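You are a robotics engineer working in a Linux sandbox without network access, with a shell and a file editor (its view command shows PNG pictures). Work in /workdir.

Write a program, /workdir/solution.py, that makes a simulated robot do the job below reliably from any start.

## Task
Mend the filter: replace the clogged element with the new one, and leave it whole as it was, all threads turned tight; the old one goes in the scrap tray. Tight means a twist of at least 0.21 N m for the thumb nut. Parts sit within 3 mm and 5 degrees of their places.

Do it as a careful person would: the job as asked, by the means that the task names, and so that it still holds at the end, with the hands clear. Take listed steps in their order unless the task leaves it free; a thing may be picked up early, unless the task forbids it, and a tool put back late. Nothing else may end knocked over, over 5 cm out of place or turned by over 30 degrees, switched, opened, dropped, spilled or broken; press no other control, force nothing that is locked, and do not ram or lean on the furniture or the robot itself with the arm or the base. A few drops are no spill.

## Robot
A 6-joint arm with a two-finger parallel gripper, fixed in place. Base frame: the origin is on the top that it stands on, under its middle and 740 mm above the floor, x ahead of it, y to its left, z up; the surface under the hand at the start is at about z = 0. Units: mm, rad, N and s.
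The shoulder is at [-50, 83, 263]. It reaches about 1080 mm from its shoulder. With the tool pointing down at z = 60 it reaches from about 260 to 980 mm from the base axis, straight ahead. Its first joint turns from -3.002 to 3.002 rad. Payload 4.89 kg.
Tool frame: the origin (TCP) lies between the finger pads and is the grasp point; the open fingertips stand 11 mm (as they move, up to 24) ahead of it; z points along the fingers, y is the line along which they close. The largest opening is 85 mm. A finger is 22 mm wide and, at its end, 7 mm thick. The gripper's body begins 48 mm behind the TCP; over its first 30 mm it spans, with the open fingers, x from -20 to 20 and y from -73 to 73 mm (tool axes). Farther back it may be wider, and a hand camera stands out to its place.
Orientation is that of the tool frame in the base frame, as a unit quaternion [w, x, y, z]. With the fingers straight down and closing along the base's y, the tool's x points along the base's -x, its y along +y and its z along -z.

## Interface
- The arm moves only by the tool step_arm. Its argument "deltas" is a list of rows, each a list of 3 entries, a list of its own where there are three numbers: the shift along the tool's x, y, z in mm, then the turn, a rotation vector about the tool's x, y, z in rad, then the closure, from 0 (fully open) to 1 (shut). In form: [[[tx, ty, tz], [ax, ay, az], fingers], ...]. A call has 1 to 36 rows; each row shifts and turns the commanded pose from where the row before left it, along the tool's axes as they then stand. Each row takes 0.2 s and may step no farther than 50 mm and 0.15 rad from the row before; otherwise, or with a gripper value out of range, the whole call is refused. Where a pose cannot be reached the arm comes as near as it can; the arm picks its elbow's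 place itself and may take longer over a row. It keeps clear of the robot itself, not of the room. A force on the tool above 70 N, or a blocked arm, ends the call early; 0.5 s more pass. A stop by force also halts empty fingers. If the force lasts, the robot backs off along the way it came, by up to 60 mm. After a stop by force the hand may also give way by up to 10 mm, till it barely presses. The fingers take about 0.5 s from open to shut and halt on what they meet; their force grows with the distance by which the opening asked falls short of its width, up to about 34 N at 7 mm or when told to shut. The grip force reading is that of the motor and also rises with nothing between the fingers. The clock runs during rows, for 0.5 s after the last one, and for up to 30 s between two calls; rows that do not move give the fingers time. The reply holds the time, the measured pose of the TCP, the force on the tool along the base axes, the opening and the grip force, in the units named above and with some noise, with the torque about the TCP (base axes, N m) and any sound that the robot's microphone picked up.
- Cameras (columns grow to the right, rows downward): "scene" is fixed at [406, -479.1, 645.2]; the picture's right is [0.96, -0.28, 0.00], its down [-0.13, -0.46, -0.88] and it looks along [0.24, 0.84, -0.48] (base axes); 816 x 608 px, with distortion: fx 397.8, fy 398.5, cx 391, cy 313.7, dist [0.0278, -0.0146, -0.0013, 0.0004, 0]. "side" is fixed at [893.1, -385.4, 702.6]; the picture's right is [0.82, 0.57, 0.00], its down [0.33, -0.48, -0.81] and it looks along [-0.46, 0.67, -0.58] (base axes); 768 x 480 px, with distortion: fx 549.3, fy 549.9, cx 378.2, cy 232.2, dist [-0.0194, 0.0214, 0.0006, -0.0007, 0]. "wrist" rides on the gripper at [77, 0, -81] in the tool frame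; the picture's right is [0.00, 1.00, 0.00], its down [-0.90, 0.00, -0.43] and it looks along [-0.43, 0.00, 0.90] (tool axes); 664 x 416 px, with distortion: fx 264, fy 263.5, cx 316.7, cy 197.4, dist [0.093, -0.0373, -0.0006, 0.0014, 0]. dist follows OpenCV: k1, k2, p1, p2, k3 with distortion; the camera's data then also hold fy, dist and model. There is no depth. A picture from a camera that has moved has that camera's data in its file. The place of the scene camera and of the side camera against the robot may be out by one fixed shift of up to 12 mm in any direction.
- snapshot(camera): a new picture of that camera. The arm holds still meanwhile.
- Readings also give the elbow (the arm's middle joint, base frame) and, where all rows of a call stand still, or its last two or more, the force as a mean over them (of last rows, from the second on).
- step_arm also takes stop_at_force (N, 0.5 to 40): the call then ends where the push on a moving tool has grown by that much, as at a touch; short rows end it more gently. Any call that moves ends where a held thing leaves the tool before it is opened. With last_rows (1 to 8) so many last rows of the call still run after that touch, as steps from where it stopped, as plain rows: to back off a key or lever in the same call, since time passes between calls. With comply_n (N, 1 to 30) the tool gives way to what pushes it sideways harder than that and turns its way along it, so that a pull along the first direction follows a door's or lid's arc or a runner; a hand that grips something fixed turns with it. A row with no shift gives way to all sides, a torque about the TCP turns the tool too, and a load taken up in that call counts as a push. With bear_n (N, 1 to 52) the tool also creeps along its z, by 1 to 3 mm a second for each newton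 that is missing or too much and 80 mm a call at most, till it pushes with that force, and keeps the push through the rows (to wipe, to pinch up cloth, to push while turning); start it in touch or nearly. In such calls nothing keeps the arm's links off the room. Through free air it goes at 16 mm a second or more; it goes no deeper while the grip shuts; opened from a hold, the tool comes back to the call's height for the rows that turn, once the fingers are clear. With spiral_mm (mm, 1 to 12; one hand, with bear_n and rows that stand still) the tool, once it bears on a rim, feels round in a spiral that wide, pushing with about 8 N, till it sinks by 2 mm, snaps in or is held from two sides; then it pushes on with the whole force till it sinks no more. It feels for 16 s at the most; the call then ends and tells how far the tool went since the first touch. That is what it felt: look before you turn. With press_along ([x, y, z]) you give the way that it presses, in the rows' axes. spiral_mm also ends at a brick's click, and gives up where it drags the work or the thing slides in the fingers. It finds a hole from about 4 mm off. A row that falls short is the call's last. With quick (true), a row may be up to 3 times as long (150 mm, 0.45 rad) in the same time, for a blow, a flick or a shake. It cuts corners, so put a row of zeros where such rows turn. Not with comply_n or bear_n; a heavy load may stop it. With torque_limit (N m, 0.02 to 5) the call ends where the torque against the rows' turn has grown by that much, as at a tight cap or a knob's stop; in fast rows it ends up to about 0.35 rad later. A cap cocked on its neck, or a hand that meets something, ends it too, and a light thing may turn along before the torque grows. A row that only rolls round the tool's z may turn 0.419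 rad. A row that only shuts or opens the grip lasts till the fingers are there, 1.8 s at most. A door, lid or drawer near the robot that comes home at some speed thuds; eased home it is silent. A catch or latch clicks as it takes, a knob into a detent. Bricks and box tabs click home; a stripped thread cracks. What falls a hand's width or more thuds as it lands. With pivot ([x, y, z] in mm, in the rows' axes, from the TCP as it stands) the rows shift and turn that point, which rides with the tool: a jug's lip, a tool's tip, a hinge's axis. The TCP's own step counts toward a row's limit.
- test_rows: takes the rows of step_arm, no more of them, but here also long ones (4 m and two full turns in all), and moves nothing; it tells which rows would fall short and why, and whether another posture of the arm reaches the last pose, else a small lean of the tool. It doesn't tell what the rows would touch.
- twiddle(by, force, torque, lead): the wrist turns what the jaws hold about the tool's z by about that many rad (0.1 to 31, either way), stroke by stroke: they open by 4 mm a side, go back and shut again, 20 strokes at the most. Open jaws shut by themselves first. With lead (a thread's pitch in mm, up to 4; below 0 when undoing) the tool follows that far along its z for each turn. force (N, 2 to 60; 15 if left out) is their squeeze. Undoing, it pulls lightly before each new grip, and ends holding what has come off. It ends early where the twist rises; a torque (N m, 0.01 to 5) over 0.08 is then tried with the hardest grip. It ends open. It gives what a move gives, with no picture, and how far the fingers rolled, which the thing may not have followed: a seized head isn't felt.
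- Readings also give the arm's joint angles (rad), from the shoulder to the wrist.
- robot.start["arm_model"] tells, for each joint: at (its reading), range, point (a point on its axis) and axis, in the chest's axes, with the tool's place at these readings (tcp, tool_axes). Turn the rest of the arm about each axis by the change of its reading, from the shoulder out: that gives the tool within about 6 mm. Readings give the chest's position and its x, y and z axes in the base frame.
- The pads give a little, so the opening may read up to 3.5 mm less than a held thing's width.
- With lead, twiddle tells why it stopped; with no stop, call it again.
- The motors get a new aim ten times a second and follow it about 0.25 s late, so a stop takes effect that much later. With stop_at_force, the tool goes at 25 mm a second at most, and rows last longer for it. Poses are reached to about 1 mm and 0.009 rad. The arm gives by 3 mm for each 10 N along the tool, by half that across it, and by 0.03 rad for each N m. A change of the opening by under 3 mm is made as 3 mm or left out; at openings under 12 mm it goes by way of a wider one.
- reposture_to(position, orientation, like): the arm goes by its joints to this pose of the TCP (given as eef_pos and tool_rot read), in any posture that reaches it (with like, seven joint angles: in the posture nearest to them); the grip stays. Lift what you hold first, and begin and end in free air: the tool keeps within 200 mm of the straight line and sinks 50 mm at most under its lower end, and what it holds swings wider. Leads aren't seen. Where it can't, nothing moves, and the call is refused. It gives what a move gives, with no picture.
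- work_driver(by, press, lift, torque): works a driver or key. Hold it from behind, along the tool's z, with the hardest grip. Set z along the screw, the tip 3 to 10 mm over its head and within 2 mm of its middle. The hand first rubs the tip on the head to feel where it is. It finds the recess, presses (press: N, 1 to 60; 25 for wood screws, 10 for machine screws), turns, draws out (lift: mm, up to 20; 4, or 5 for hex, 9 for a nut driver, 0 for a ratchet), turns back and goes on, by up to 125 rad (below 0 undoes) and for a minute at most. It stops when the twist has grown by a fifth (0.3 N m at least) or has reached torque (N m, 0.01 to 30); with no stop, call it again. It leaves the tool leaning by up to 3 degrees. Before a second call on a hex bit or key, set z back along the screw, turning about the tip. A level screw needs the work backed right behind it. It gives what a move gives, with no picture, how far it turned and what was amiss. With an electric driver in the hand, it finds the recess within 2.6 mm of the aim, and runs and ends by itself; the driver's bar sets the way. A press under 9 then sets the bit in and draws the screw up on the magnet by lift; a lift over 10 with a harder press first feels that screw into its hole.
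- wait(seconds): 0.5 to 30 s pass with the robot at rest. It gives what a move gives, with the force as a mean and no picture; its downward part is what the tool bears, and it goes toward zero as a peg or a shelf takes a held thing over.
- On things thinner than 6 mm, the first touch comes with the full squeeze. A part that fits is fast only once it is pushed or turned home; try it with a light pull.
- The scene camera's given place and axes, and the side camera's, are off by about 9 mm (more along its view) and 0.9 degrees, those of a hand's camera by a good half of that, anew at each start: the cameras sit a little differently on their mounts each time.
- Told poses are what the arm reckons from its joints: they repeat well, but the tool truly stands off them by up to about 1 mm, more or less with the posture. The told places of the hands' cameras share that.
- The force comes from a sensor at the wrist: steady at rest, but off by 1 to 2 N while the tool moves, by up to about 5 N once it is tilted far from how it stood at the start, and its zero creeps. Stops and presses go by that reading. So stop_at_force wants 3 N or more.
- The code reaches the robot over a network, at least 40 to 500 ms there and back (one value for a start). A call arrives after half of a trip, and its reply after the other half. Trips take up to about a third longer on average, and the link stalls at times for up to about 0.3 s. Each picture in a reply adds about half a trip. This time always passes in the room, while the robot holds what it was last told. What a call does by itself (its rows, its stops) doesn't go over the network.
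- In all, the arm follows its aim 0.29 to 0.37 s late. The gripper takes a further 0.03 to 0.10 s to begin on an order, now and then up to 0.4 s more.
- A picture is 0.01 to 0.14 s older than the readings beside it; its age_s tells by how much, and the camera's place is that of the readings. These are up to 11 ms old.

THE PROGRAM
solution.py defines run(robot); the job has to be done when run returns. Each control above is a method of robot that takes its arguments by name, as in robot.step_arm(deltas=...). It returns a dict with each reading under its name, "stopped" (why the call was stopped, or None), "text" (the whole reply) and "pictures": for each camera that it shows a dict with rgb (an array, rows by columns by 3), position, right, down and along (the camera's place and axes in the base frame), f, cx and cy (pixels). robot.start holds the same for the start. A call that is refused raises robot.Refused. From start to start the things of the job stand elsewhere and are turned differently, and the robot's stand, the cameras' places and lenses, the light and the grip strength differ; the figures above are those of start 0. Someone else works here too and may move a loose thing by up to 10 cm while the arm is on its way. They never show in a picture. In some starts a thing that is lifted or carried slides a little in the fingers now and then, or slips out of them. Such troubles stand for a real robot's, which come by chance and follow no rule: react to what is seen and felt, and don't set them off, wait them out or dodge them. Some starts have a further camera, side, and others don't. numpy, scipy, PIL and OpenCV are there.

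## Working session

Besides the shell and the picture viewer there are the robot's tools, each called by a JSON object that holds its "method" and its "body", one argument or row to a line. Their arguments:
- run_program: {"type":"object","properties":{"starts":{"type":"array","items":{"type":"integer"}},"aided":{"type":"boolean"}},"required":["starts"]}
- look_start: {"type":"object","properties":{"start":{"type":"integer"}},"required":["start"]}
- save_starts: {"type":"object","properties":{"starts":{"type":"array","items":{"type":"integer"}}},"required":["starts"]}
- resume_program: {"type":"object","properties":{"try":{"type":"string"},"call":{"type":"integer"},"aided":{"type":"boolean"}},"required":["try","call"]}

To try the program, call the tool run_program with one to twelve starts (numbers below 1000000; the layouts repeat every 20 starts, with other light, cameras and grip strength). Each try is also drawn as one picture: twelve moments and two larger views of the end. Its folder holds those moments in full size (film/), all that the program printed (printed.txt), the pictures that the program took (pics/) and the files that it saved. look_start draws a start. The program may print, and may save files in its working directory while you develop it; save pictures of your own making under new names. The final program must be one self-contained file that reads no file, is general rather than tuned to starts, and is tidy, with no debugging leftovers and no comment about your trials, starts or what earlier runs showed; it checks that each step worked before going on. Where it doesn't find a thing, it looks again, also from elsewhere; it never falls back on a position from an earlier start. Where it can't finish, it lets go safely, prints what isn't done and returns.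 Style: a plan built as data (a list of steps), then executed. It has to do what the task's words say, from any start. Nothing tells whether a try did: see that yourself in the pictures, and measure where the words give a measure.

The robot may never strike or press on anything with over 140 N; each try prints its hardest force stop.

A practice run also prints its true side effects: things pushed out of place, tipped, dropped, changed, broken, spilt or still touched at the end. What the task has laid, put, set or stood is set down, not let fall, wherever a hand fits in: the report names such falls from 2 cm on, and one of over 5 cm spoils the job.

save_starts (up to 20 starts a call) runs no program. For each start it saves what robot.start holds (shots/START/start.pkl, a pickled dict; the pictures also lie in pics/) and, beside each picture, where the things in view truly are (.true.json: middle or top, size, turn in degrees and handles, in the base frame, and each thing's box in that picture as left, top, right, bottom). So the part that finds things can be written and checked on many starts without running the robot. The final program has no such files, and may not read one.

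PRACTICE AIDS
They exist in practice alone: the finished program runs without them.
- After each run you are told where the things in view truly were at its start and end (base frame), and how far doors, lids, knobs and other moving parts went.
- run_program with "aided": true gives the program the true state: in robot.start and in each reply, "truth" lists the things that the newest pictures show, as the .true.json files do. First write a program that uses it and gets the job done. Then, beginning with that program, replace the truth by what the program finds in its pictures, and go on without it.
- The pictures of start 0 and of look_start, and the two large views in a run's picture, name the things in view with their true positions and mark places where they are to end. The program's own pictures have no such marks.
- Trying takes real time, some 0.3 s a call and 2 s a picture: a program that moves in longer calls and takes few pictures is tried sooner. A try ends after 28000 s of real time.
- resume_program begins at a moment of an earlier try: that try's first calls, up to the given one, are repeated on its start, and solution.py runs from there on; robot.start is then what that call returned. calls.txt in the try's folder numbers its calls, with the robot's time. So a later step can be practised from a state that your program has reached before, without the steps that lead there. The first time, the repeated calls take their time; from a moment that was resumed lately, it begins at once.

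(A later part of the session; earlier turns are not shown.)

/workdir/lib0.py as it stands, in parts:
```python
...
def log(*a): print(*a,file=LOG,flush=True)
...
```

View /workdir/view/a.png

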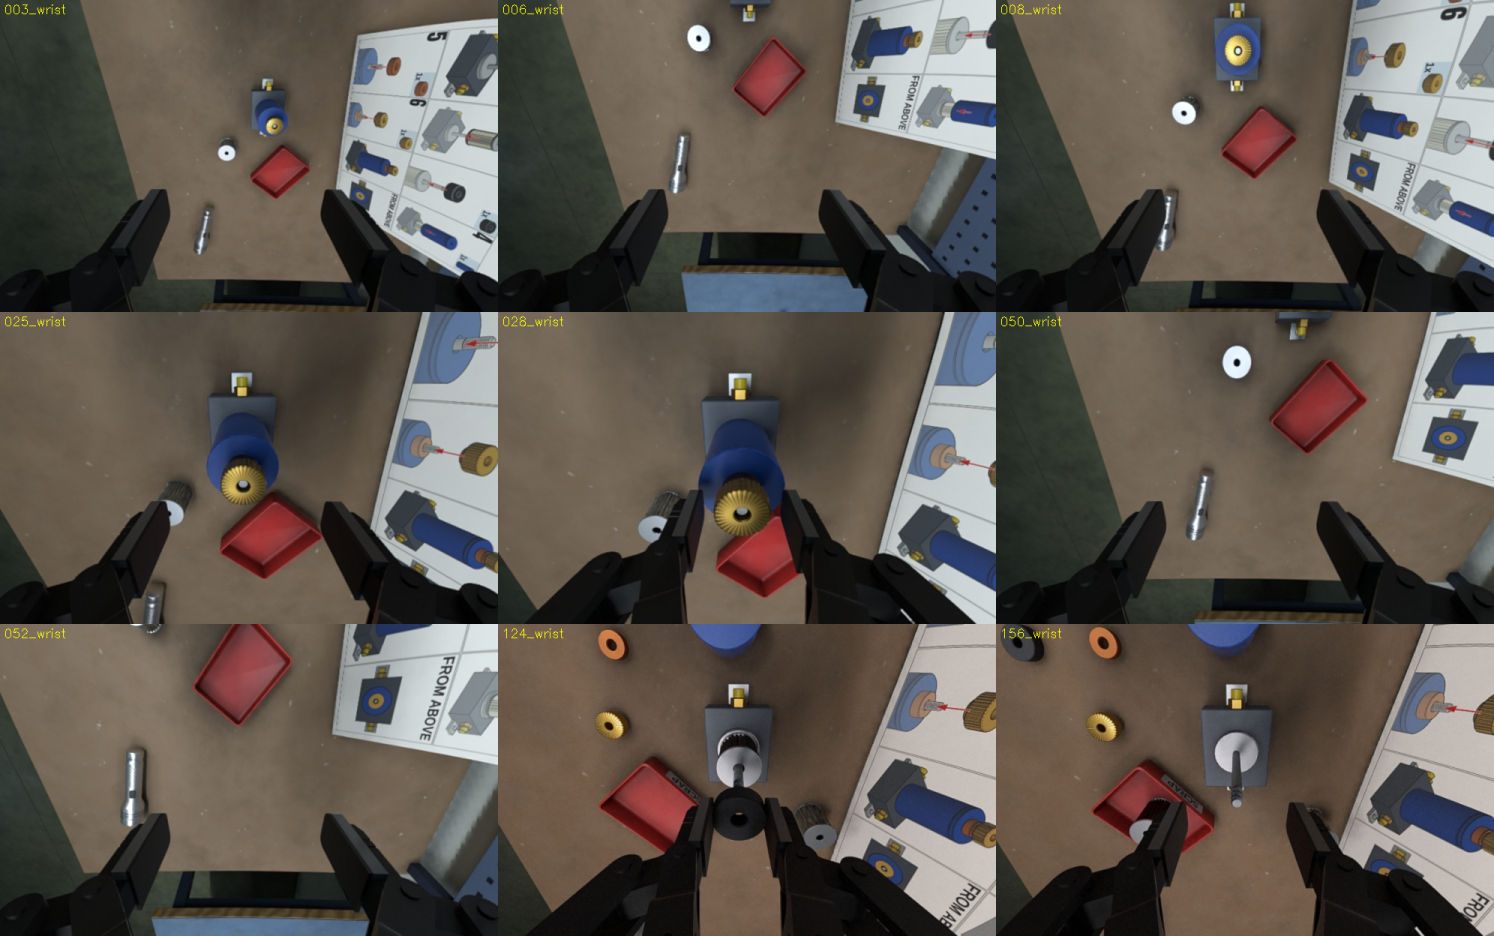

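```bash
cd /workdir; sed -n '/^def run/,$p' runs/008_start1/solution.py; sed -n '/^def run/,$p' runs/007_start0/solution.py; sed -n '/^def run/,$p' runs/006_start0/solution.py; cat runs/008_start1/calls.txt | tr '\n' ';' | cut -c1-1500
```

```text
def run(robot):
    a=Arm(robot); a.watch=['zz']
    T={t['name']:t for t in robot.start['truth']}
    def nadir(xy,z,yaw,tag):
        R=down(yaw); off=R@np.array([77,0,-81.])
        a.go([xy[0]-off[0],xy[1]-off[1],z],R,tag='q',turn=0.14); o=a.snap(tag=tag)
        for t in o['truth']: T[t['name']]=t
    a.go([*a.p[:2],400],tag='q')
    nadir((380,80),400,0,'survey'); nadir((620,120),400,0,'survey')
    c=np.array(T['thumb nut']['centre'][:2])
    nadir(c,320,0,'cal'); nadir(c,175,0,'cal'); nadir(c,175,1.3,'cal'); nadir(c,175,2.6,'cal'); nadir(c,175,0,'cal'); nadir(c,175,-1.3,'cal'); nadir(c,175,-2.5,'cal')
    a.go([*c,175],down(0),tag='q'); a.snap(tag='axis')
    a.go([*c,146],grip=0.45,tag='q',step=15); a.snap(tag='axis')
    for yaw in (0,np.pi/2):
        for k in range(2):
            a.go(R=down(yaw),tag='q'); a.go(grip=1,hold=4,tag='feel'); a.go(grip=0.45,hold=1,tag='q')
            if k==0: a.go(a.p+[-.7,.7,0] if yaw==0 else a.p+[1.4,-1.4,0],tag='q')
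    a.go([*c,300],down(0),tag='q',grip=0.45); a.go(grip=0,tag='q')
    e=T['new element']['centre'][:2]
    nadir(e,300,0,'elem')
    t=T['scrap tray']; nadir(t.get('top',t.get('centre'))[:2],300,0,'tray')
def run(robot):
    a=Arm(robot); a.R=down(0); a.grip=1; a.watch=['thumb']
    c=np.array([500.3,189.7])
    a.roll(-2.8)
    a.go([*c,154.3],hold=2,tag='press')
    z=154.3
    for i in range(9):
        if i: a.go(grip=1,hold=1,tag='q')
        o=a.roll(5.5,step=0.3,torque_limit=0.12,hold=0)
        if o['stopped']: break
        z=o['eef_pos'][2]
        if i<2: a.snap(tag='s%d'%i)
        a.go(grip=0.5,hold=1,tag='q'); a.roll(-5.5,hold=0,tag='q'); a.go([*c,z-0.6],tag='q')
    a.snap(tag='seat')
    a.go(grip=0.5,hold=1,tag='q'); a.roll(-o['joint angles'][-1]-1,hold=0,tag='q'); a.go([*c,148],tag='q'); a.go(grip=1,hold=3,tag='regrip')
    for k in range(14):
        o=a.roll(0.04,hold=2)
    a.snap(tag='tight')
    for k in range(6):
        o=a.roll(0.1,hold=2)
    a.snap(tag='tighter')
    a.go(grip=0.5,hold=1,tag='open');  a.go(grip=1,hold=3,tag='regrip')
    for k in range(12):
        o=a.roll(-0.03,hold=2)
    a.snap(tag='undone')
def run(robot):
    a=Arm(robot); a.R=down(0)
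    c=np.array([500.3,189.8])
    def over(xy,z=240): a.go([*a.p[:2],z],tag='q'); a.go([*xy,z],tag='q')
    over(c,200)
    for d in [(.3,0)]*4+[(-.3,0)]*6+[(0,.3)]*4+[(0,-.3)]*6: a.go(a.p+[*d,0],tag='small')
    def park(xy,z,op):
        over(xy); a.go([*xy,z+6],tag='q'); a.go([*xy,z-8],step=1,stop_at_force=4); a.go(grip=op,hold=2,tag='q'); a.go([*xy,z+40],tag='q'); a.snap(tag='parked')
    def pick(xy,z,op,tag,up):
        over(xy); a.go([*xy,z+30],grip=op,tag='q'); a.settle([*xy,z+30]); a.go([*xy,z],step=10,tag='q',stop_at_force=15); a.go(grip=1,hold=3,tag='grip '+tag); a.snap(tag=tag+'_g'); a.go([*xy,z+3],step=1,hold=3,tag='lift'); a.go([*xy,z+up],step=15,hold=3,tag='lift'); a.snap(tag=tag+'_up')
    def tryin(z0,z1,offs,tag):
        for off in offs:
            a.go([*(c+off),z0],tag='q'); a.settle([*(c+off),z0]); a.go([*(c+off),z1],step=3,stop_at_force=6,tag=f'{tag} off {off}'); 
            if off is not offs[-1]: a.go([*(c+off),z0],step=10,tag='q')
    a.watch=['magnet','clog']
    pick(c,116,0.4,'magnet',60); park([400,-20],26,0.35)
    pick(c,93,0.2,'old',110); park([600,83],57,0.3)
    over(c); a.go([*c,165],tag='q'); a.snap(tag='stud');  a.go([*(c-[60,0]),165],tag='q'); a.snap(tag='stud2')
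    a.watch=['new']
    pick([617.3,297.8],53,0.2,'new',60); over(c); a.go([*c,195],tag='q'); a.snap(tag='new_over')
    tryin(192,170,[(3,0),(2,0),(0,-2),(0,0)],'new')
    a.go([*c,98],step=5,stop_at_force=10); a.go([*c,85],step=1,stop_at_force=6); a.go(grip=.25,hold=2); a.go([*c,170],tag='q'); a.snap(tag='new_in')
    a.watch=['magnet']
    pick([400,-20],26,0.35,'magnet2',40); over(c); a.go([*c,170],tag='q'); a.snap(tag='magnet_over')
    tryin(165,145,[(3,0),(2,0),(0,0)],'magnet')
    a.go([*c,120],step=5,stop_at_force=10); a.go([*c,108],step=1,stop_at_force=6); a.go(grip=.4,hold=2); a.go([*c,170],tag='q'); a.snap(tag='magnet_in')
    a.watch=['filter']
    pick([379.5,179.4],71,0,'housing2',60); over(c); a.go([*c,215],tag='q'); a.snap(tag='housing_over')
    a.go([*c,140],step=5,stop_at_force=8)
    tryin(140,95,[(3,0),(2,0),(0,0)],'housing'); a.go(grip=0,hold=2); a.go([*c,170],tag='q'); a.snap(tag='housing_in')
    a.watch=['seal']
    pick([400,60.5],26,0.4,'collar2',40); over(c); a.go([*c,170],tag='q'); a.snap(tag='collar_over')
    tryin(165,130,[(3,0),(2,0),(0,0)],'collar'); a.go(grip=0.45,hold=2); a.go([*c,170],tag='q'); a.snap(tag='collar_in')
    a.watch=['thumb']
    pick([480.4,39.6],27,0.4,'nut2',40); over(c); a.go([*c,175],tag='q'); a.snap(tag='nut_over')
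    tryin(168,145,[(3,0),(2,0),(0,0)],'nut'); a.snap(tag='nut_on')
1 1.0 s step_arm;2 3.6 s step_arm;3 3.7 s snapshot;4 6.0 s step_arm;5 6.1 s snapshot;6 7.8 s step_arm;7 7.9 s snapshot;8 9.6 s step_arm;9 9.7 s snapshot;10 12.6 s step_arm;11 12.7 s snapshot;12 15.6 s step_arm;13 15.7 s snapshot;14 20.4 s step_arm;15 20.5 s snapshot;16 23.4 s step_arm;17 23.5 s snapshot;18 26.2 s step_arm;19 26.3 s snapshot;20 30.8 s step_arm;21 30.9 s snapshot;22 32.2 s step_arm;23 32.3 s snapshot;24 33.4 s step_arm;25 35.4 s step_arm;26 36.8 s step_arm;27 37.8 s step_arm;28 38.8 s step_arm;29 40.8 s step_arm;30 43.0 s step_arm;31 46.2 s step_arm;32 48.4 s step_arm;33 49.8 s step_arm;34 50.8 s step_arm;35 51.8 s step_arm;36 53.7 s step_arm;37 55.5 s step_arm;38 58.8 s step_arm;39 59.9 s step_arm;40 61.9 s step_arm;41 62.1 s snapshot;42 63.9 s step_arm;43 64.1 s snapshot;
```

```bash
mkdir -p /workdir/src; cd /workdir; cat > src/10_head.py <<'E'
"""Replace the clogged element of a bolted-down filter.

The filter is a stack of round parts on an upright stud. The program finds it with the wrist camera,
takes it apart, puts the old element in the scrap tray and builds it up again round the new one.
Lengths are in mm, angles in rad; heights are measured from the bench.
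"""
from dataclasses import dataclass

import cv2
import numpy as np
from scipy import ndimage
from scipy.optimize import least_squares
from scipy.spatial.transform import Rotation


@dataclass(frozen=True)
class Part:
    name: str
    colour: str
    radius: float
    rim: float      # radius of its top face
    height: float
    seat: float     # height of its foot in the whole filter
    grip: float     # height of the TCP over its foot when it is held


NUT = Part("thumb nut", "gold", 16.0, 15.2, 17.0, 120.5, 26.5)
COLLAR = Part("sealing collar", "orange", 13.0, 12.8, 9.0, 112.0, 26.3)
HOUSING = Part("filter housing", "blue", 29.0, 28.5, 78.0, 34.0, 71.0)
MAGNET = Part("magnet ring", "black", 16.0, 15.7, 12.0, 90.0, 26.3)
OLD = Part("clogged element", "white", 21.0, 20.7, 50.0, 40.0, 53.0)
NEW = Part("new element", "white", 21.0, 20.7, 50.0, 40.0, 53.0)

PLAN = [
    ("survey", NUT),
    ("gauge", NUT),
    ("unscrew", NUT),
    ("park", NUT),
    ("park", COLLAR),
    ("park", HOUSING),
    ("park", MAGNET),
    ("scrap", OLD),
    ("fit", NEW),
    ("fit", MAGNET),
    ("fit", HOUSING),
    ("fit", COLLAR),
    ("fit", NUT),
    ("screw_down", NUT),
    ("tighten", NUT),
    ("inspect", NUT),
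]

HOLE = 5.1                  # radius of the hole in every part
STUD_TOP = 133.5
THREAD_TOP = 128.5          # where the foot of the nut meets the thread
LEAD = 1.25 / (2 * np.pi)   # travel of the nut for each rad
TIGHT = 0.21                # N m
TRAY_FLOOR, TRAY_RIM, TRAY_SIZE = 4.0, 30.0, (130.0, 100.0)

FULL_OPENING = 85.3
FINGER_REACH = 24.3         # shut fingertips ahead of the TCP
CAMERA = np.array([77.0, 0.0, -81.0])
SHOULDER = np.array([0.0, 0.0])
REACH = (290.0, 930.0)
STROKE = 2.7                # the wrist rolls between minus and plus this angle
SURVEY_HEIGHT = 400.0
SURVEY_POINTS = [(380, 80), (620, 120), (300, -60), (600, -80), (300, 220), (760, 180)]
TRIES = 5


class Trouble(Exception):
    """A step cannot be done."""


class Setback(Exception):
    """An attempt failed in a way that another attempt may mend."""


def at(xy, z):
    """Points in space from places on the bench and a height."""
    xy = np.asarray(xy, float)
    return np.concatenate([xy, np.broadcast_to(z, xy.shape[:-1])[..., None]], -1)


def apart(a, b):
    return np.linalg.norm(np.asarray(a) - b, axis=-1)


def compass(count):
    angles = np.arange(count) * 2 * np.pi / count
    return np.stack([np.cos(angles), np.sin(angles)], -1)


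def square(centre, reach, cell):
    """A grid of places round a centre."""
    steps = np.arange(-int(reach / cell), int(reach / cell) + 1) * cell
    return np.stack(np.meshgrid(centre[0] + steps, centre[1] + steps, indexing="ij"), -1)


def pointing_down(yaw):
    return Rotation.from_euler("z", yaw).as_matrix() @ np.diag([-1.0, 1.0, -1.0])


E
cat > src/20_vision.py <<'E'
# ---------------------------------------------------------------- seeing

def colour_masks(rgb):
    """Sort the pixels by colour, with the brown bench as the reference for light and colour cast."""
    logs = np.log(cv2.GaussianBlur(rgb, (0, 0), 0.8) + 6)
    tint = np.dstack([logs[..., 0] - logs[..., 1], logs[..., 2] - logs[..., 1], logs[..., 1]])
    middle = tint[:240, 150:510].reshape(-1, 3)
    brown = middle[(middle[:, 0] - middle[:, 1] > 0.15) & (middle[:, 0] < 0.5)]
    red, blue, light = np.moveaxis(tint - np.median(brown if len(brown) else middle, 0), -1, 0)
    neutral = (blue - red > 0.15) & (blue - red < 0.62)
    masks = {
        "bench": (np.hypot(red, blue) < 0.09) & (light > -1.0) & (light < 0.6),
        "gold": ((blue < -0.12) | (light > 0.5) & (blue < 0.1)) & (red < 0.22),
        "orange": (red > 0.15) & (blue < -0.08),
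        "red": (red > 0.25) & (blue > 0.0),
        "blue": (blue - red > 0.55) & (blue > 0.3),
        "black": (blue - red > 0.12) & (blue - red < 0.7) & (light < -0.25),
        "white": neutral & (light > -0.25),
    }
    return {name: mask.astype(np.float32) for name, mask in masks.items()}


def convolve(image, kernel):
    return cv2.filter2D(image, -1, kernel.astype(np.float32), borderType=cv2.BORDER_CONSTANT)


def band_mean(image, cell, inner, outer):
    """The mean over a ring round each cell."""
    distance = apart(square((0, 0), outer, cell), 0)
    ring = (distance >= inner) & (distance <= outer)
    return convolve(image, ring / ring.sum())


def circle_response(image, cell, circles):
    """How well the edges round each cell follow circles, given as (radius, weight)."""
    dx = cv2.Sobel(image, cv2.CV_32F, 0, 1) / 8
    dy = cv2.Sobel(image, cv2.CV_32F, 1, 0) / 8
    power = (dx * dx + dy * dy).sum(-1)
    size = 2 * round(2.0 / cell) + 1
    scale = (cv2.dilate(power, np.ones((size, size), np.uint8)) + power) / 2 + (2.0 * cell) ** 2
    along, across = (dx * dx - dy * dy).sum(-1) / scale, (2 * dx * dy).sum(-1) / scale
    total = 0.0
    for radius, weight in circles:
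        grid = square((0, 0), radius + 4, cell)
        ring = np.exp(-0.5 * ((apart(grid, 0) - radius) / max(0.8, cell)) ** 2)
        ring *= weight / ring.sum()
        double = 2 * np.arctan2(grid[..., 1], grid[..., 0])
        total = total + convolve(along, ring * np.cos(double)) + convolve(across, ring * np.sin(double))
    return total


@dataclass
class Circle:
    centre: np.ndarray
    radius: float
    support: float      # the share of the circle along which an edge was seen


class View:
    """A wrist picture. `mount` corrects the told camera pose: a shift and a turn in the camera's axes."""

    def __init__(self, picture, mount):
        self.picture = picture
        self.rgb = picture["rgb"].astype(np.float32)
        self.masks = colour_masks(self.rgb)
        self.remount(mount)

    def remount(self, mount):
        axes = np.array([self.picture[key] for key in ("right", "down", "along")]).T
        self.position = np.array(self.picture["position"]) + axes @ mount[:3]
        self.axes = axes @ Rotation.from_rotvec(mount[3:]).as_matrix()

    def project(self, points):
        lens = self.picture
        local = (np.asarray(points) - self.position) @ self.axes
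        x, y = np.moveaxis(local[..., :2] / np.maximum(local[..., 2:], 1.0), -1, 0)
        k1, k2, p1, p2, k3 = lens.get("dist", np.zeros(5))
        r2 = np.minimum(x * x + y * y, 2.5)
        gain = 1 + r2 * (k1 + r2 * (k2 + r2 * k3))
        u = x * gain + 2 * p1 * x * y + p2 * (r2 + 2 * x * x)
        v = y * gain + 2 * p2 * x * y + p1 * (r2 + 2 * y * y)
        return np.stack([lens["cx"] + lens["f"] * u, lens["cy"] + lens.get("fy", lens["f"]) * v], -1)

    def colours(self, points):
        return cv2.remap(self.rgb, self.project(points).astype(np.float32), None, cv2.INTER_CUBIC,
                         borderMode=cv2.BORDER_REPLICATE)

    def shows(self, colour, points):
        """1 where the picture has that colour at a grid of points, else 0."""
        return cv2.remap(self.masks[colour], self.project(points).astype(np.float32), None, cv2.INTER_LINEAR)

    def pixel_size(self, point):
        return apart(self.position, point) / self.picture["f"]

    def tops(self, part, z, centre, reach, ground=None):
        """Places, best first, where the part's top face shows at height z, with `ground` colours round it."""
        pixel = (self.position[2] - z) / self.picture["f"]
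        cell = float(np.clip(0.7 * pixel, 0.5, 1.2))
        grid = square(centre, reach + part.radius + 16, cell)
        points = at(grid, z)
        image = cv2.GaussianBlur(self.colours(points), (0, 0), 0.8)
        shape = circle_response(image, cell, [(part.rim, 0.67), (HOLE, 0.33)])
        score = shape * np.minimum(band_mean(self.shows(part.colour, points), cell, HOLE + 2, part.rim - 1) / 0.6, 1)
        if ground:
            around = sum(self.shows(colour, points) for colour in ground)
            score *= np.minimum(band_mean(around, cell, part.radius + 4, part.radius + 14) / 0.35, 1)
        peaks = (score == ndimage.maximum_filter(score, int(part.radius / cell))) & (score > 0.15)
        peaks &= apart(grid, centre) <= reach
        return [(grid[peaks][i], score[peaks][i]) for i in np.argsort(-score[peaks])]

    def circle(self, centre, z, radius, band):
        """Fit a level circle to the strongest edges within a band round a guess."""
        rays = compass(90)
        pixel = self.pixel_size(at(centre, z))
        radii = np.arange(radius - band - pixel, radius + band + pixel, pixel / 4)
        profiles = self.colours(at(centre + rays[:, None] * radii[None, :, None], z))
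        slope = np.linalg.norm(ndimage.gaussian_filter1d(profiles, 2.5, axis=1, order=1, mode="nearest"), axis=-1)
        best = slope[:, 3:-3].argmax(1) + 3
        before, peak, after = (slope[np.arange(len(rays)), best + i] for i in (-1, 0, 1))
        seen = (peak >= before) & (peak >= after) & (peak > 0.5)
        edge = radii[best] + seen * pixel / 8 * (before - after) / np.minimum(before - 2 * peak + after, -1e-6)
        design = np.c_[rays, np.ones(len(rays))]
        fit = np.array([0.0, 0.0, np.median(edge)])
        for spread in (3, 2, 1, 1, 0.6, 0.6, 0.6):
            weight = seen / (1 + ((edge - design @ fit) / (spread * pixel)) ** 2) + 1e-5
            fit = np.linalg.lstsq(design * weight[:, None], edge * weight, rcond=None)[0]
        support = np.mean(seen & (abs(edge - design @ fit) < max(0.8 * pixel, 0.5)))
        return Circle(centre + fit[:2], fit[2], support)

    def measure(self, part, z, guess, reach):
        """The part's top face near a guess, from its rim and its hole; None if it isn't there."""
        tops = self.tops(part, z, guess, reach)
        if not tops:
            return None
        rim = self.circle(tops[0][0], z, part.rim, 2.0)
        rim = self.circle(rim.centre, z, part.rim, 2.0)
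        hole = self.circle(rim.centre, z, HOLE, 1.0)
        if hole.support > 0.5 and apart(hole.centre, rim.centre) < 1.5:
            rim.centre = (rim.centre + hole.centre) / 2
        return rim

    def tray(self):
        """The scrap tray as (centre, angle of its long side), if most of it shows; else None."""
        cell = 2.0
        grid = square(self.position[:2] + (150, 0), 450, cell)
        red = (self.shows("red", at(grid, TRAY_RIM)) > 0.5).astype(np.uint8)
        red = cv2.morphologyEx(red, cv2.MORPH_CLOSE, np.ones((5, 5), np.uint8))
        outlines = cv2.findContours(red, cv2.RETR_EXTERNAL, cv2.CHAIN_APPROX_SIMPLE)[0]
        for outline in sorted(outlines, key=cv2.contourArea, reverse=True)[:3]:
            corners = grid[0, 0] + cv2.boxPoints(cv2.minAreaRect(outline))[:, ::-1] * cell
            short, long = sorted([corners[1] - corners[0], corners[2] - corners[1]], key=np.linalg.norm)
            ratios = np.array([np.linalg.norm(long), np.linalg.norm(short)]) / TRAY_SIZE
            if np.all((ratios > 0.85) & (ratios < 1.3)):
                return corners.mean(0), np.arctan2(long[1], long[0])
        return None


def calibrate(views, part, z, centre, mount):
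    """Solve for the camera's mount and a fixed part's axis from views of its top: (mount, axis)."""
    for view in views:
        view.remount(mount)
    sightings = []
    for view in views:
        top = view.measure(part, z, centre, 14.0)
        if top is not None and top.support > 0.4:
            sightings.append((view, view.project(at(top.centre, z)), top.radius / (view.position[2] - z)))
    if len(sightings) < 4:
        raise Setback(f"the {part.name} doesn't show clearly")

    def errors(unknown):
        terms = [unknown[:3] / 5.0, unknown[3:6] / 0.008]
        for view, pixel, spread in sightings:
            view.remount(unknown[:6])
            terms.append((view.project(at(unknown[6:], z)) - pixel) / 0.3)
            if apart(view.position[:2], centre) < 30:
                terms.append([(spread * (view.position[2] - z) - part.rim) / 0.4])
        return np.concatenate(terms)

    best = least_squares(errors, np.r_[mount, centre], x_scale=[1, 1, 1, 0.005, 0.005, 0.005, 1, 1],
                         loss="soft_l1", f_scale=3.0).x
    return best[:6], best[6:]


E
cat src/10_head.py src/20_vision.py > v1.py
cat > t_find.py <<'E'
from v1 import *
import pickle,glob,time
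np.set_printoptions(precision=2,suppress=True,linewidth=200)
def load(run,k): return pickle.load(open(glob.glob(f'runs/{run}/snap_{k:02d}_*')[0],'rb'))
for s in (1,3,4,9,12,17,18,19):
    r=f'008_start{s}'; T={}
    for k in (1,2,3,12,13):
        for t in load(r,k)['truth']: T[t['name']]=np.array(t.get('centre',t.get('top'))[:2])
    for k in (1,2):
        v=View(load(r,k)['pictures']['wrist'],np.zeros(6)); t0=time.time()
        c=v.position[:2]+(150,0)
        a=v.tops(NUT,137.5,c,400,('blue',)); b=v.tops(NEW,50,c,450,('bench',)); tr=v.tray()
        print(s,k,'nut',[(p-T['thumb nut'],round(float(q),2)) for p,q in a[:2]],'new',[(p-T['new element'],round(float(q),2)) for p,q in b[:3]],'tray',None if tr is None else tr[0]-T['scrap tray'],round(time.time()-t0,2))
    VV=[View(load(r,k)['pictures']['wrist'],np.zeros(6)) for k in range(3,11)]
    m,c=calibrate(VV[:7],NUT,137.5,T['thumb nut']+[3,-3],np.zeros(6)); m,c=calibrate(VV,NUT,137.5,c,m)
    print('   cal',c-T['thumb nut'],m[:3],np.degrees(m[3:]))
E
python3 t_find.py | sed 's/array//g'
```

```text
1 1 nut [(([ 5.18, -5.76]), 0.6)] new [(([ 7.86, -5.56]), 0.66), (([311.13, -84.53]), 0.21), (([345.46, -91.39]), 0.21)] tray [ 1.01 -6.36] 0.63
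1 2 nut [(([639.42, 119.3 ]), 0.3), (([641.24,   0.68]), 0.26)] new [(([ 7.4 , -5.42]), 0.65), (([2.82, 9.46]), 0.19), (([323.25, -71.79]), 0.17)] tray [ 6.17 -6.24] 0.55Traceback (most recent call last):
  File "/workdir/t_find.py", line 15, in <module>
    m,c=calibrate(VV[:7],NUT,137.5,T['thumb nut']+[3,-3],np.zeros(6)); m,c=calibrate(VV,NUT,137.5,c,m)
        ~~~~~~~~~^^^^^^^^^^^^^^^^^^^^^^^^^^^^^^^^^^^^^^^^^^^^^^^^^^^^
  File "/workdir/v1.py", line 282, in calibrate
    best = least_squares(errors, np.r_[mount, centre], x_scale=[1, 1, 1, 0.005, 0.005, 0.005, 1, 1],
           ~~~~~~~~~~~~~^^^^^^^^^^^^^^^^^^^^^^^^^^^^^^^^^^^^^^^^^^^^^^^^^^^^^^^^^^^^^^^^^^^^^^^^^^^^
                         loss="soft_l1", f_scale=3.0).x
                         ^^^^^^^^^^^^^^^^^^^^^^^^^^^^
    return func(*args, **kwargs)
    result = trf(vector_fun.fun, vector_fun.jac, x0, f0, J0, lb, ub, ftol, xtol,
                 gtol, max_nfev, x_scale, loss_function, tr_solver,
                 tr_options.copy(), verbose, callback=callback_wrapped)
    return trf_no_bounds(
        fun, jac, x0, f0, J0, ftol, xtol, gtol, max_nfev, x_scale,
        loss_function, tr_solver, tr_options, verbose, callback=callback)
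    cost_new = loss_function(f_new, cost_only=True)
    loss(z, rho, cost_only=cost_only)
    ~~~~^^^^^^^^^^^^^^^^^^^^^^^^^^^^^
    rho[0] = 2 * (t**0.5 - 1)
    ~~~^^^
ValueError: could not broadcast input array from shape (20,) into shape (27,)
```

```bash
cd /workdir; python3 - <<'E'
s=open('src/20_vision.py').read()
s=s.replace('''            sightings.append((view, view.project(at(top.centre, z)), top.radius / (view.position[2] - z)))
''','''            overhead = apart(view.position[:2], centre) < 30
            spread = top.radius / (view.position[2] - z) if overhead else None
            sightings.append((view, view.project(at(top.centre, z)), spread))
''').replace("            if apart(view.position[:2], centre) < 30:\n","            if spread:\n")
open('src/20_vision.py','w').write(s)
E
cat src/10_head.py src/20_vision.py > v1.py;python3 t_find.py | sed 's/array//g'
```

```text
1 1 nut [(([ 5.18, -5.76]), 0.6)] new [(([ 7.86, -5.56]), 0.66), (([311.13, -84.53]), 0.21), (([345.46, -91.39]), 0.21)] tray [ 1.01 -6.36] 0.62
1 2 nut [(([639.42, 119.3 ]), 0.3), (([641.24,   0.68]), 0.26)] new [(([ 7.4 , -5.42]), 0.65), (([2.82, 9.46]), 0.19), (([323.25, -71.79]), 0.17)] tray [ 6.17 -6.24] 0.56
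   cal [-0.36 -0.01] [ 4.2  -1.69 -3.01] [0.58 0.2  0.02]
3 1 nut [(([-0.25,  7.4 ]), 0.66)] new [(([0.64, 8.2 ]), 0.77), (([-15.4 ,  10.49]), 0.19), (([338.63, -83.45]), 0.18)] tray [-3.49  7.56] 0.61
3 2 nut [(([631.29, 131.82]), 0.31), (([627.64, -67.81]), 0.26)] new [(([-1.53,  5.74]), 0.71), (([316.39, -65.16]), 0.2), (([-6.1 , 20.61]), 0.19)] tray [-1.7  7.5] 0.63
   cal [-0.15  0.78] [-2.9   0.2   5.31] [ 0.23 -0.56  0.3 ]
4 1 nut [(([0.92, 6.82]), 0.66)] new [(([3.32, 3.58]), 0.72), (([-12.71,   7.01]), 0.21), (([407.38, -74.26]), 0.2)] tray [0.6 7. ] 0.55
4 2 nut [(([666.11, 116.88]), 0.27), (([667.02, -54.7 ]), 0.25)] new [(([269.54, -42.72]), 0.16), (([137.91, 316.71]), 0.16)] tray [0.5 5.7] 0.54
   cal [-0.56  0.67] [-2.2  -8.68  9.97] [-0.2  -0.26  0.34]
9 1 nut [(([-1.71, -3.  ]), 0.59)] new [(([-2.24,  0.45]), 0.64), (([ 109.89, -126.55]), 0.22), (([-45.71,  -9.85]), 0.2)] tray [-5.12 -3.32] 0.56
9 2 nut [(([ 624.42, -114.11]), 0.27), (([623.51,  62.89]), 0.24)] new [(([-0.  , -1.57]), 0.74), (([ -8.01, -99.99]), 0.21), (([-14.88,  -6.15]), 0.17)] tray [ 0.18 -3.68] 0.54
   cal [-0.47 -0.81] [ 1.33 -2.61  0.89] [-0.11  0.03  0.48]
12 1 nut [(([ 2.39, -4.26]), 0.57)] new [(([ 2.49, -5.48]), 0.6), (([ 452.96, -369.99]), 0.22), (([ -8.97, -39.87]), 0.19)] tray [-29.9   11.68] 0.56
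12 2 nut [(([630.12,  26.64]), 0.26), (([631.04, -50.14]), 0.26)] new [(([ 423.76, -361.07]), 0.18), (([ 316.04, -335.86]), 0.18), (([ 429.49, -348.46]), 0.16)] tray [ 2.1 -8.6] 0.58
   cal [-0.69  0.83] [ 3.33 -1.35 -1.71] [0.21 0.14 0.03]
17 1 nut [(([-3.55, -6.55]), 0.58)] new [(([-3.97, -6.63]), 0.71), (([ 225.18, -244.94]), 0.19), (([ 340.9 , -270.15]), 0.16)] tray [-12.69 -11.  ] 0.55
17 2 nut [(([608.73, -97.63]), 0.24), (([607.81, -38.23]), 0.22)] new [(([-4.17, -7.38]), 0.69), (([200.92, 158.75]), 0.21), (([ 237.58, -242.25]), 0.2)] tray [-7.42 -9.44] 0.54
   cal [-0.15 -1.09] [4.83 1.57 5.21] [-0.04  0.44 -0.08]
18 1 nut [(([-2.11, -1.89]), 0.71)] new [(([ 2.17, -0.37]), 0.62), (([ 101.73, -186.9 ]), 0.22), (([-296.52,   79.74]), 0.17)] tray [-3.04 -0.98] 0.57
18 2 nut [(([650.37, -69.86]), 0.28), (([646.72, 257.68]), 0.28)] new [(([ 0.56, -2.11]), 0.78), (([   7.42, -160.04]), 0.28), (([  -8.6 , -155.46]), 0.19)] tray [ 0.18 -0.91] 0.56
   cal [0.57 0.51] [0.03 3.94 4.4 ] [0.41 0.27 0.37]
19 1 nut [(([-2.14, -0.45]), 0.45)] new [(([-4.8 , -2.03]), 0.5), (([ -26.57, -222.01]), 0.22), (([-44.9 ,   1.41]), 0.21)] tray [-9.84 -1.81] 0.56
19 2 nut [(([605.65, 133.8 ]), 0.31), (([605.65,  17.83]), 0.25)] new [(([-2.46, -0.8 ]), 0.64), (([ -13.91, -218.39]), 0.18), (([-27.65,   6.07]), 0.17)] tray [-2.98 -0.01] 0.56
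   cal [ 0.47 -0.02] [-1.64  0.53  0.12] [-0.25  0.21 -0.02]
```

```bash
cd /workdir; ls runs/008_start1/pics | head -12; cat runs/008_start1/pics/003_wrist.json; python3 - <<'E'
import pickle,cv2,numpy as np
o=pickle.load(open('runs/008_start1/snap_01_survey.pkl','rb'))
im=cv2.imread('runs/008_start1/pics/003_wrist.png')[...,::-1]
print(np.abs(im.astype(int)-o['pictures']['wrist']['rgb']).max()); print({k:v for k,v in o['pictures']['wrist'].items() if k!='rgb'}); print(o['text']); print(o['truth'])
E
grep -h -o 'stopped in row.*' runs/*/log.txt | sed 's/row [0-9]*/row N/' | sort | uniq -c; df -h /workdir | tail -1
```

```text
000_scene.json
000_scene.png
000_side.json
000_side.png
000_wrist.json
000_wrist.png
003_wrist.json
003_wrist.png
006_wrist.json
006_wrist.png
008_wrist.json
008_wrist.png
{"position": [378.9, 79.5, 481.6], "right": [-0.0001, 1.0, 0.0026], "down": [0.9029, -0.001, 0.4298], "along": [0.4298, 0.0024, -0.9029], "f": 264.0, "cx": 316.7, "cy": 197.4, "fy": 263.5, "dist": [0.093, -0.0373, -0.0006, 0.0014, 0], "model": "radial", "age_s": 0.041}0
{'position': array([378.9,  79.5, 481.6]), 'right': array([-1.0e-04,  1.0e+00,  2.6e-03]), 'down': array([ 0.9029, -0.001 ,  0.4298]), 'along': array([ 0.4298,  0.0024, -0.9029]), 'f': 264.0, 'cx': 316.7, 'cy': 197.4, 'fy': 263.5, 'dist': array([ 0.093 , -0.0373, -0.0006,  0.0014,  0.    ]), 'model': 'radial', 'age_s': 0.041}
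taken
[{'name': 'new element', 'centre': [600.0, 37.0, 25.0], 'size': [42.0, 42.0, 50.0], 'yaw': -11.0, 'tilt': 0, 'foot_top_z': [0.0, 50.0]}, {'name': 'filter housing', 'centre': [500.0, 140.0, 73.0], 'size': [58.0, 58.0, 78.0], 'yaw': 0.0, 'tilt': 0, 'foot_top_z': [34.0, 112.0]}, {'name': 'sealing collar', 'centre': [500.0, 140.0, 116.0], 'size': [26.0, 26.0, 9.0], 'yaw': 0.0, 'tilt': 0, 'foot_top_z': [112.0, 121.0]}, {'name': 'thumb nut', 'centre': [500.0, 140.0, 129.0], 'size': [32.0, 32.0, 17.0], 'yaw': 0.0, 'tilt': 0, 'foot_top_z': [121.0, 138.0]}, {'name': 'scrap tray', 'top': [724.0, 180.0, 4.0], 'size': [116.0, 86.0], 'yaw': 7.0}]
      2 stopped in row N: it sank and bears again, or is held from two sides; th
      1 stopped in row N: it sank and bears again, or is held from two sides; the c
      2 stopped in row N: the force on the tool changed by as much as was asked; the commanded pose now lies on the row's line, as far al
     18 stopped in row N: the force on the tool changed by as much as was asked; the commanded pose now lies on the row's line, as far alo
      2 stopped in row N: the force on the tool passed its limit at 70 N (the readings are from afte
      1 stopped in row N: the torque grew by the amount asked; the commanded pose is now the measured one
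/dev/vda        252G  1.8G   80G   3% /
```

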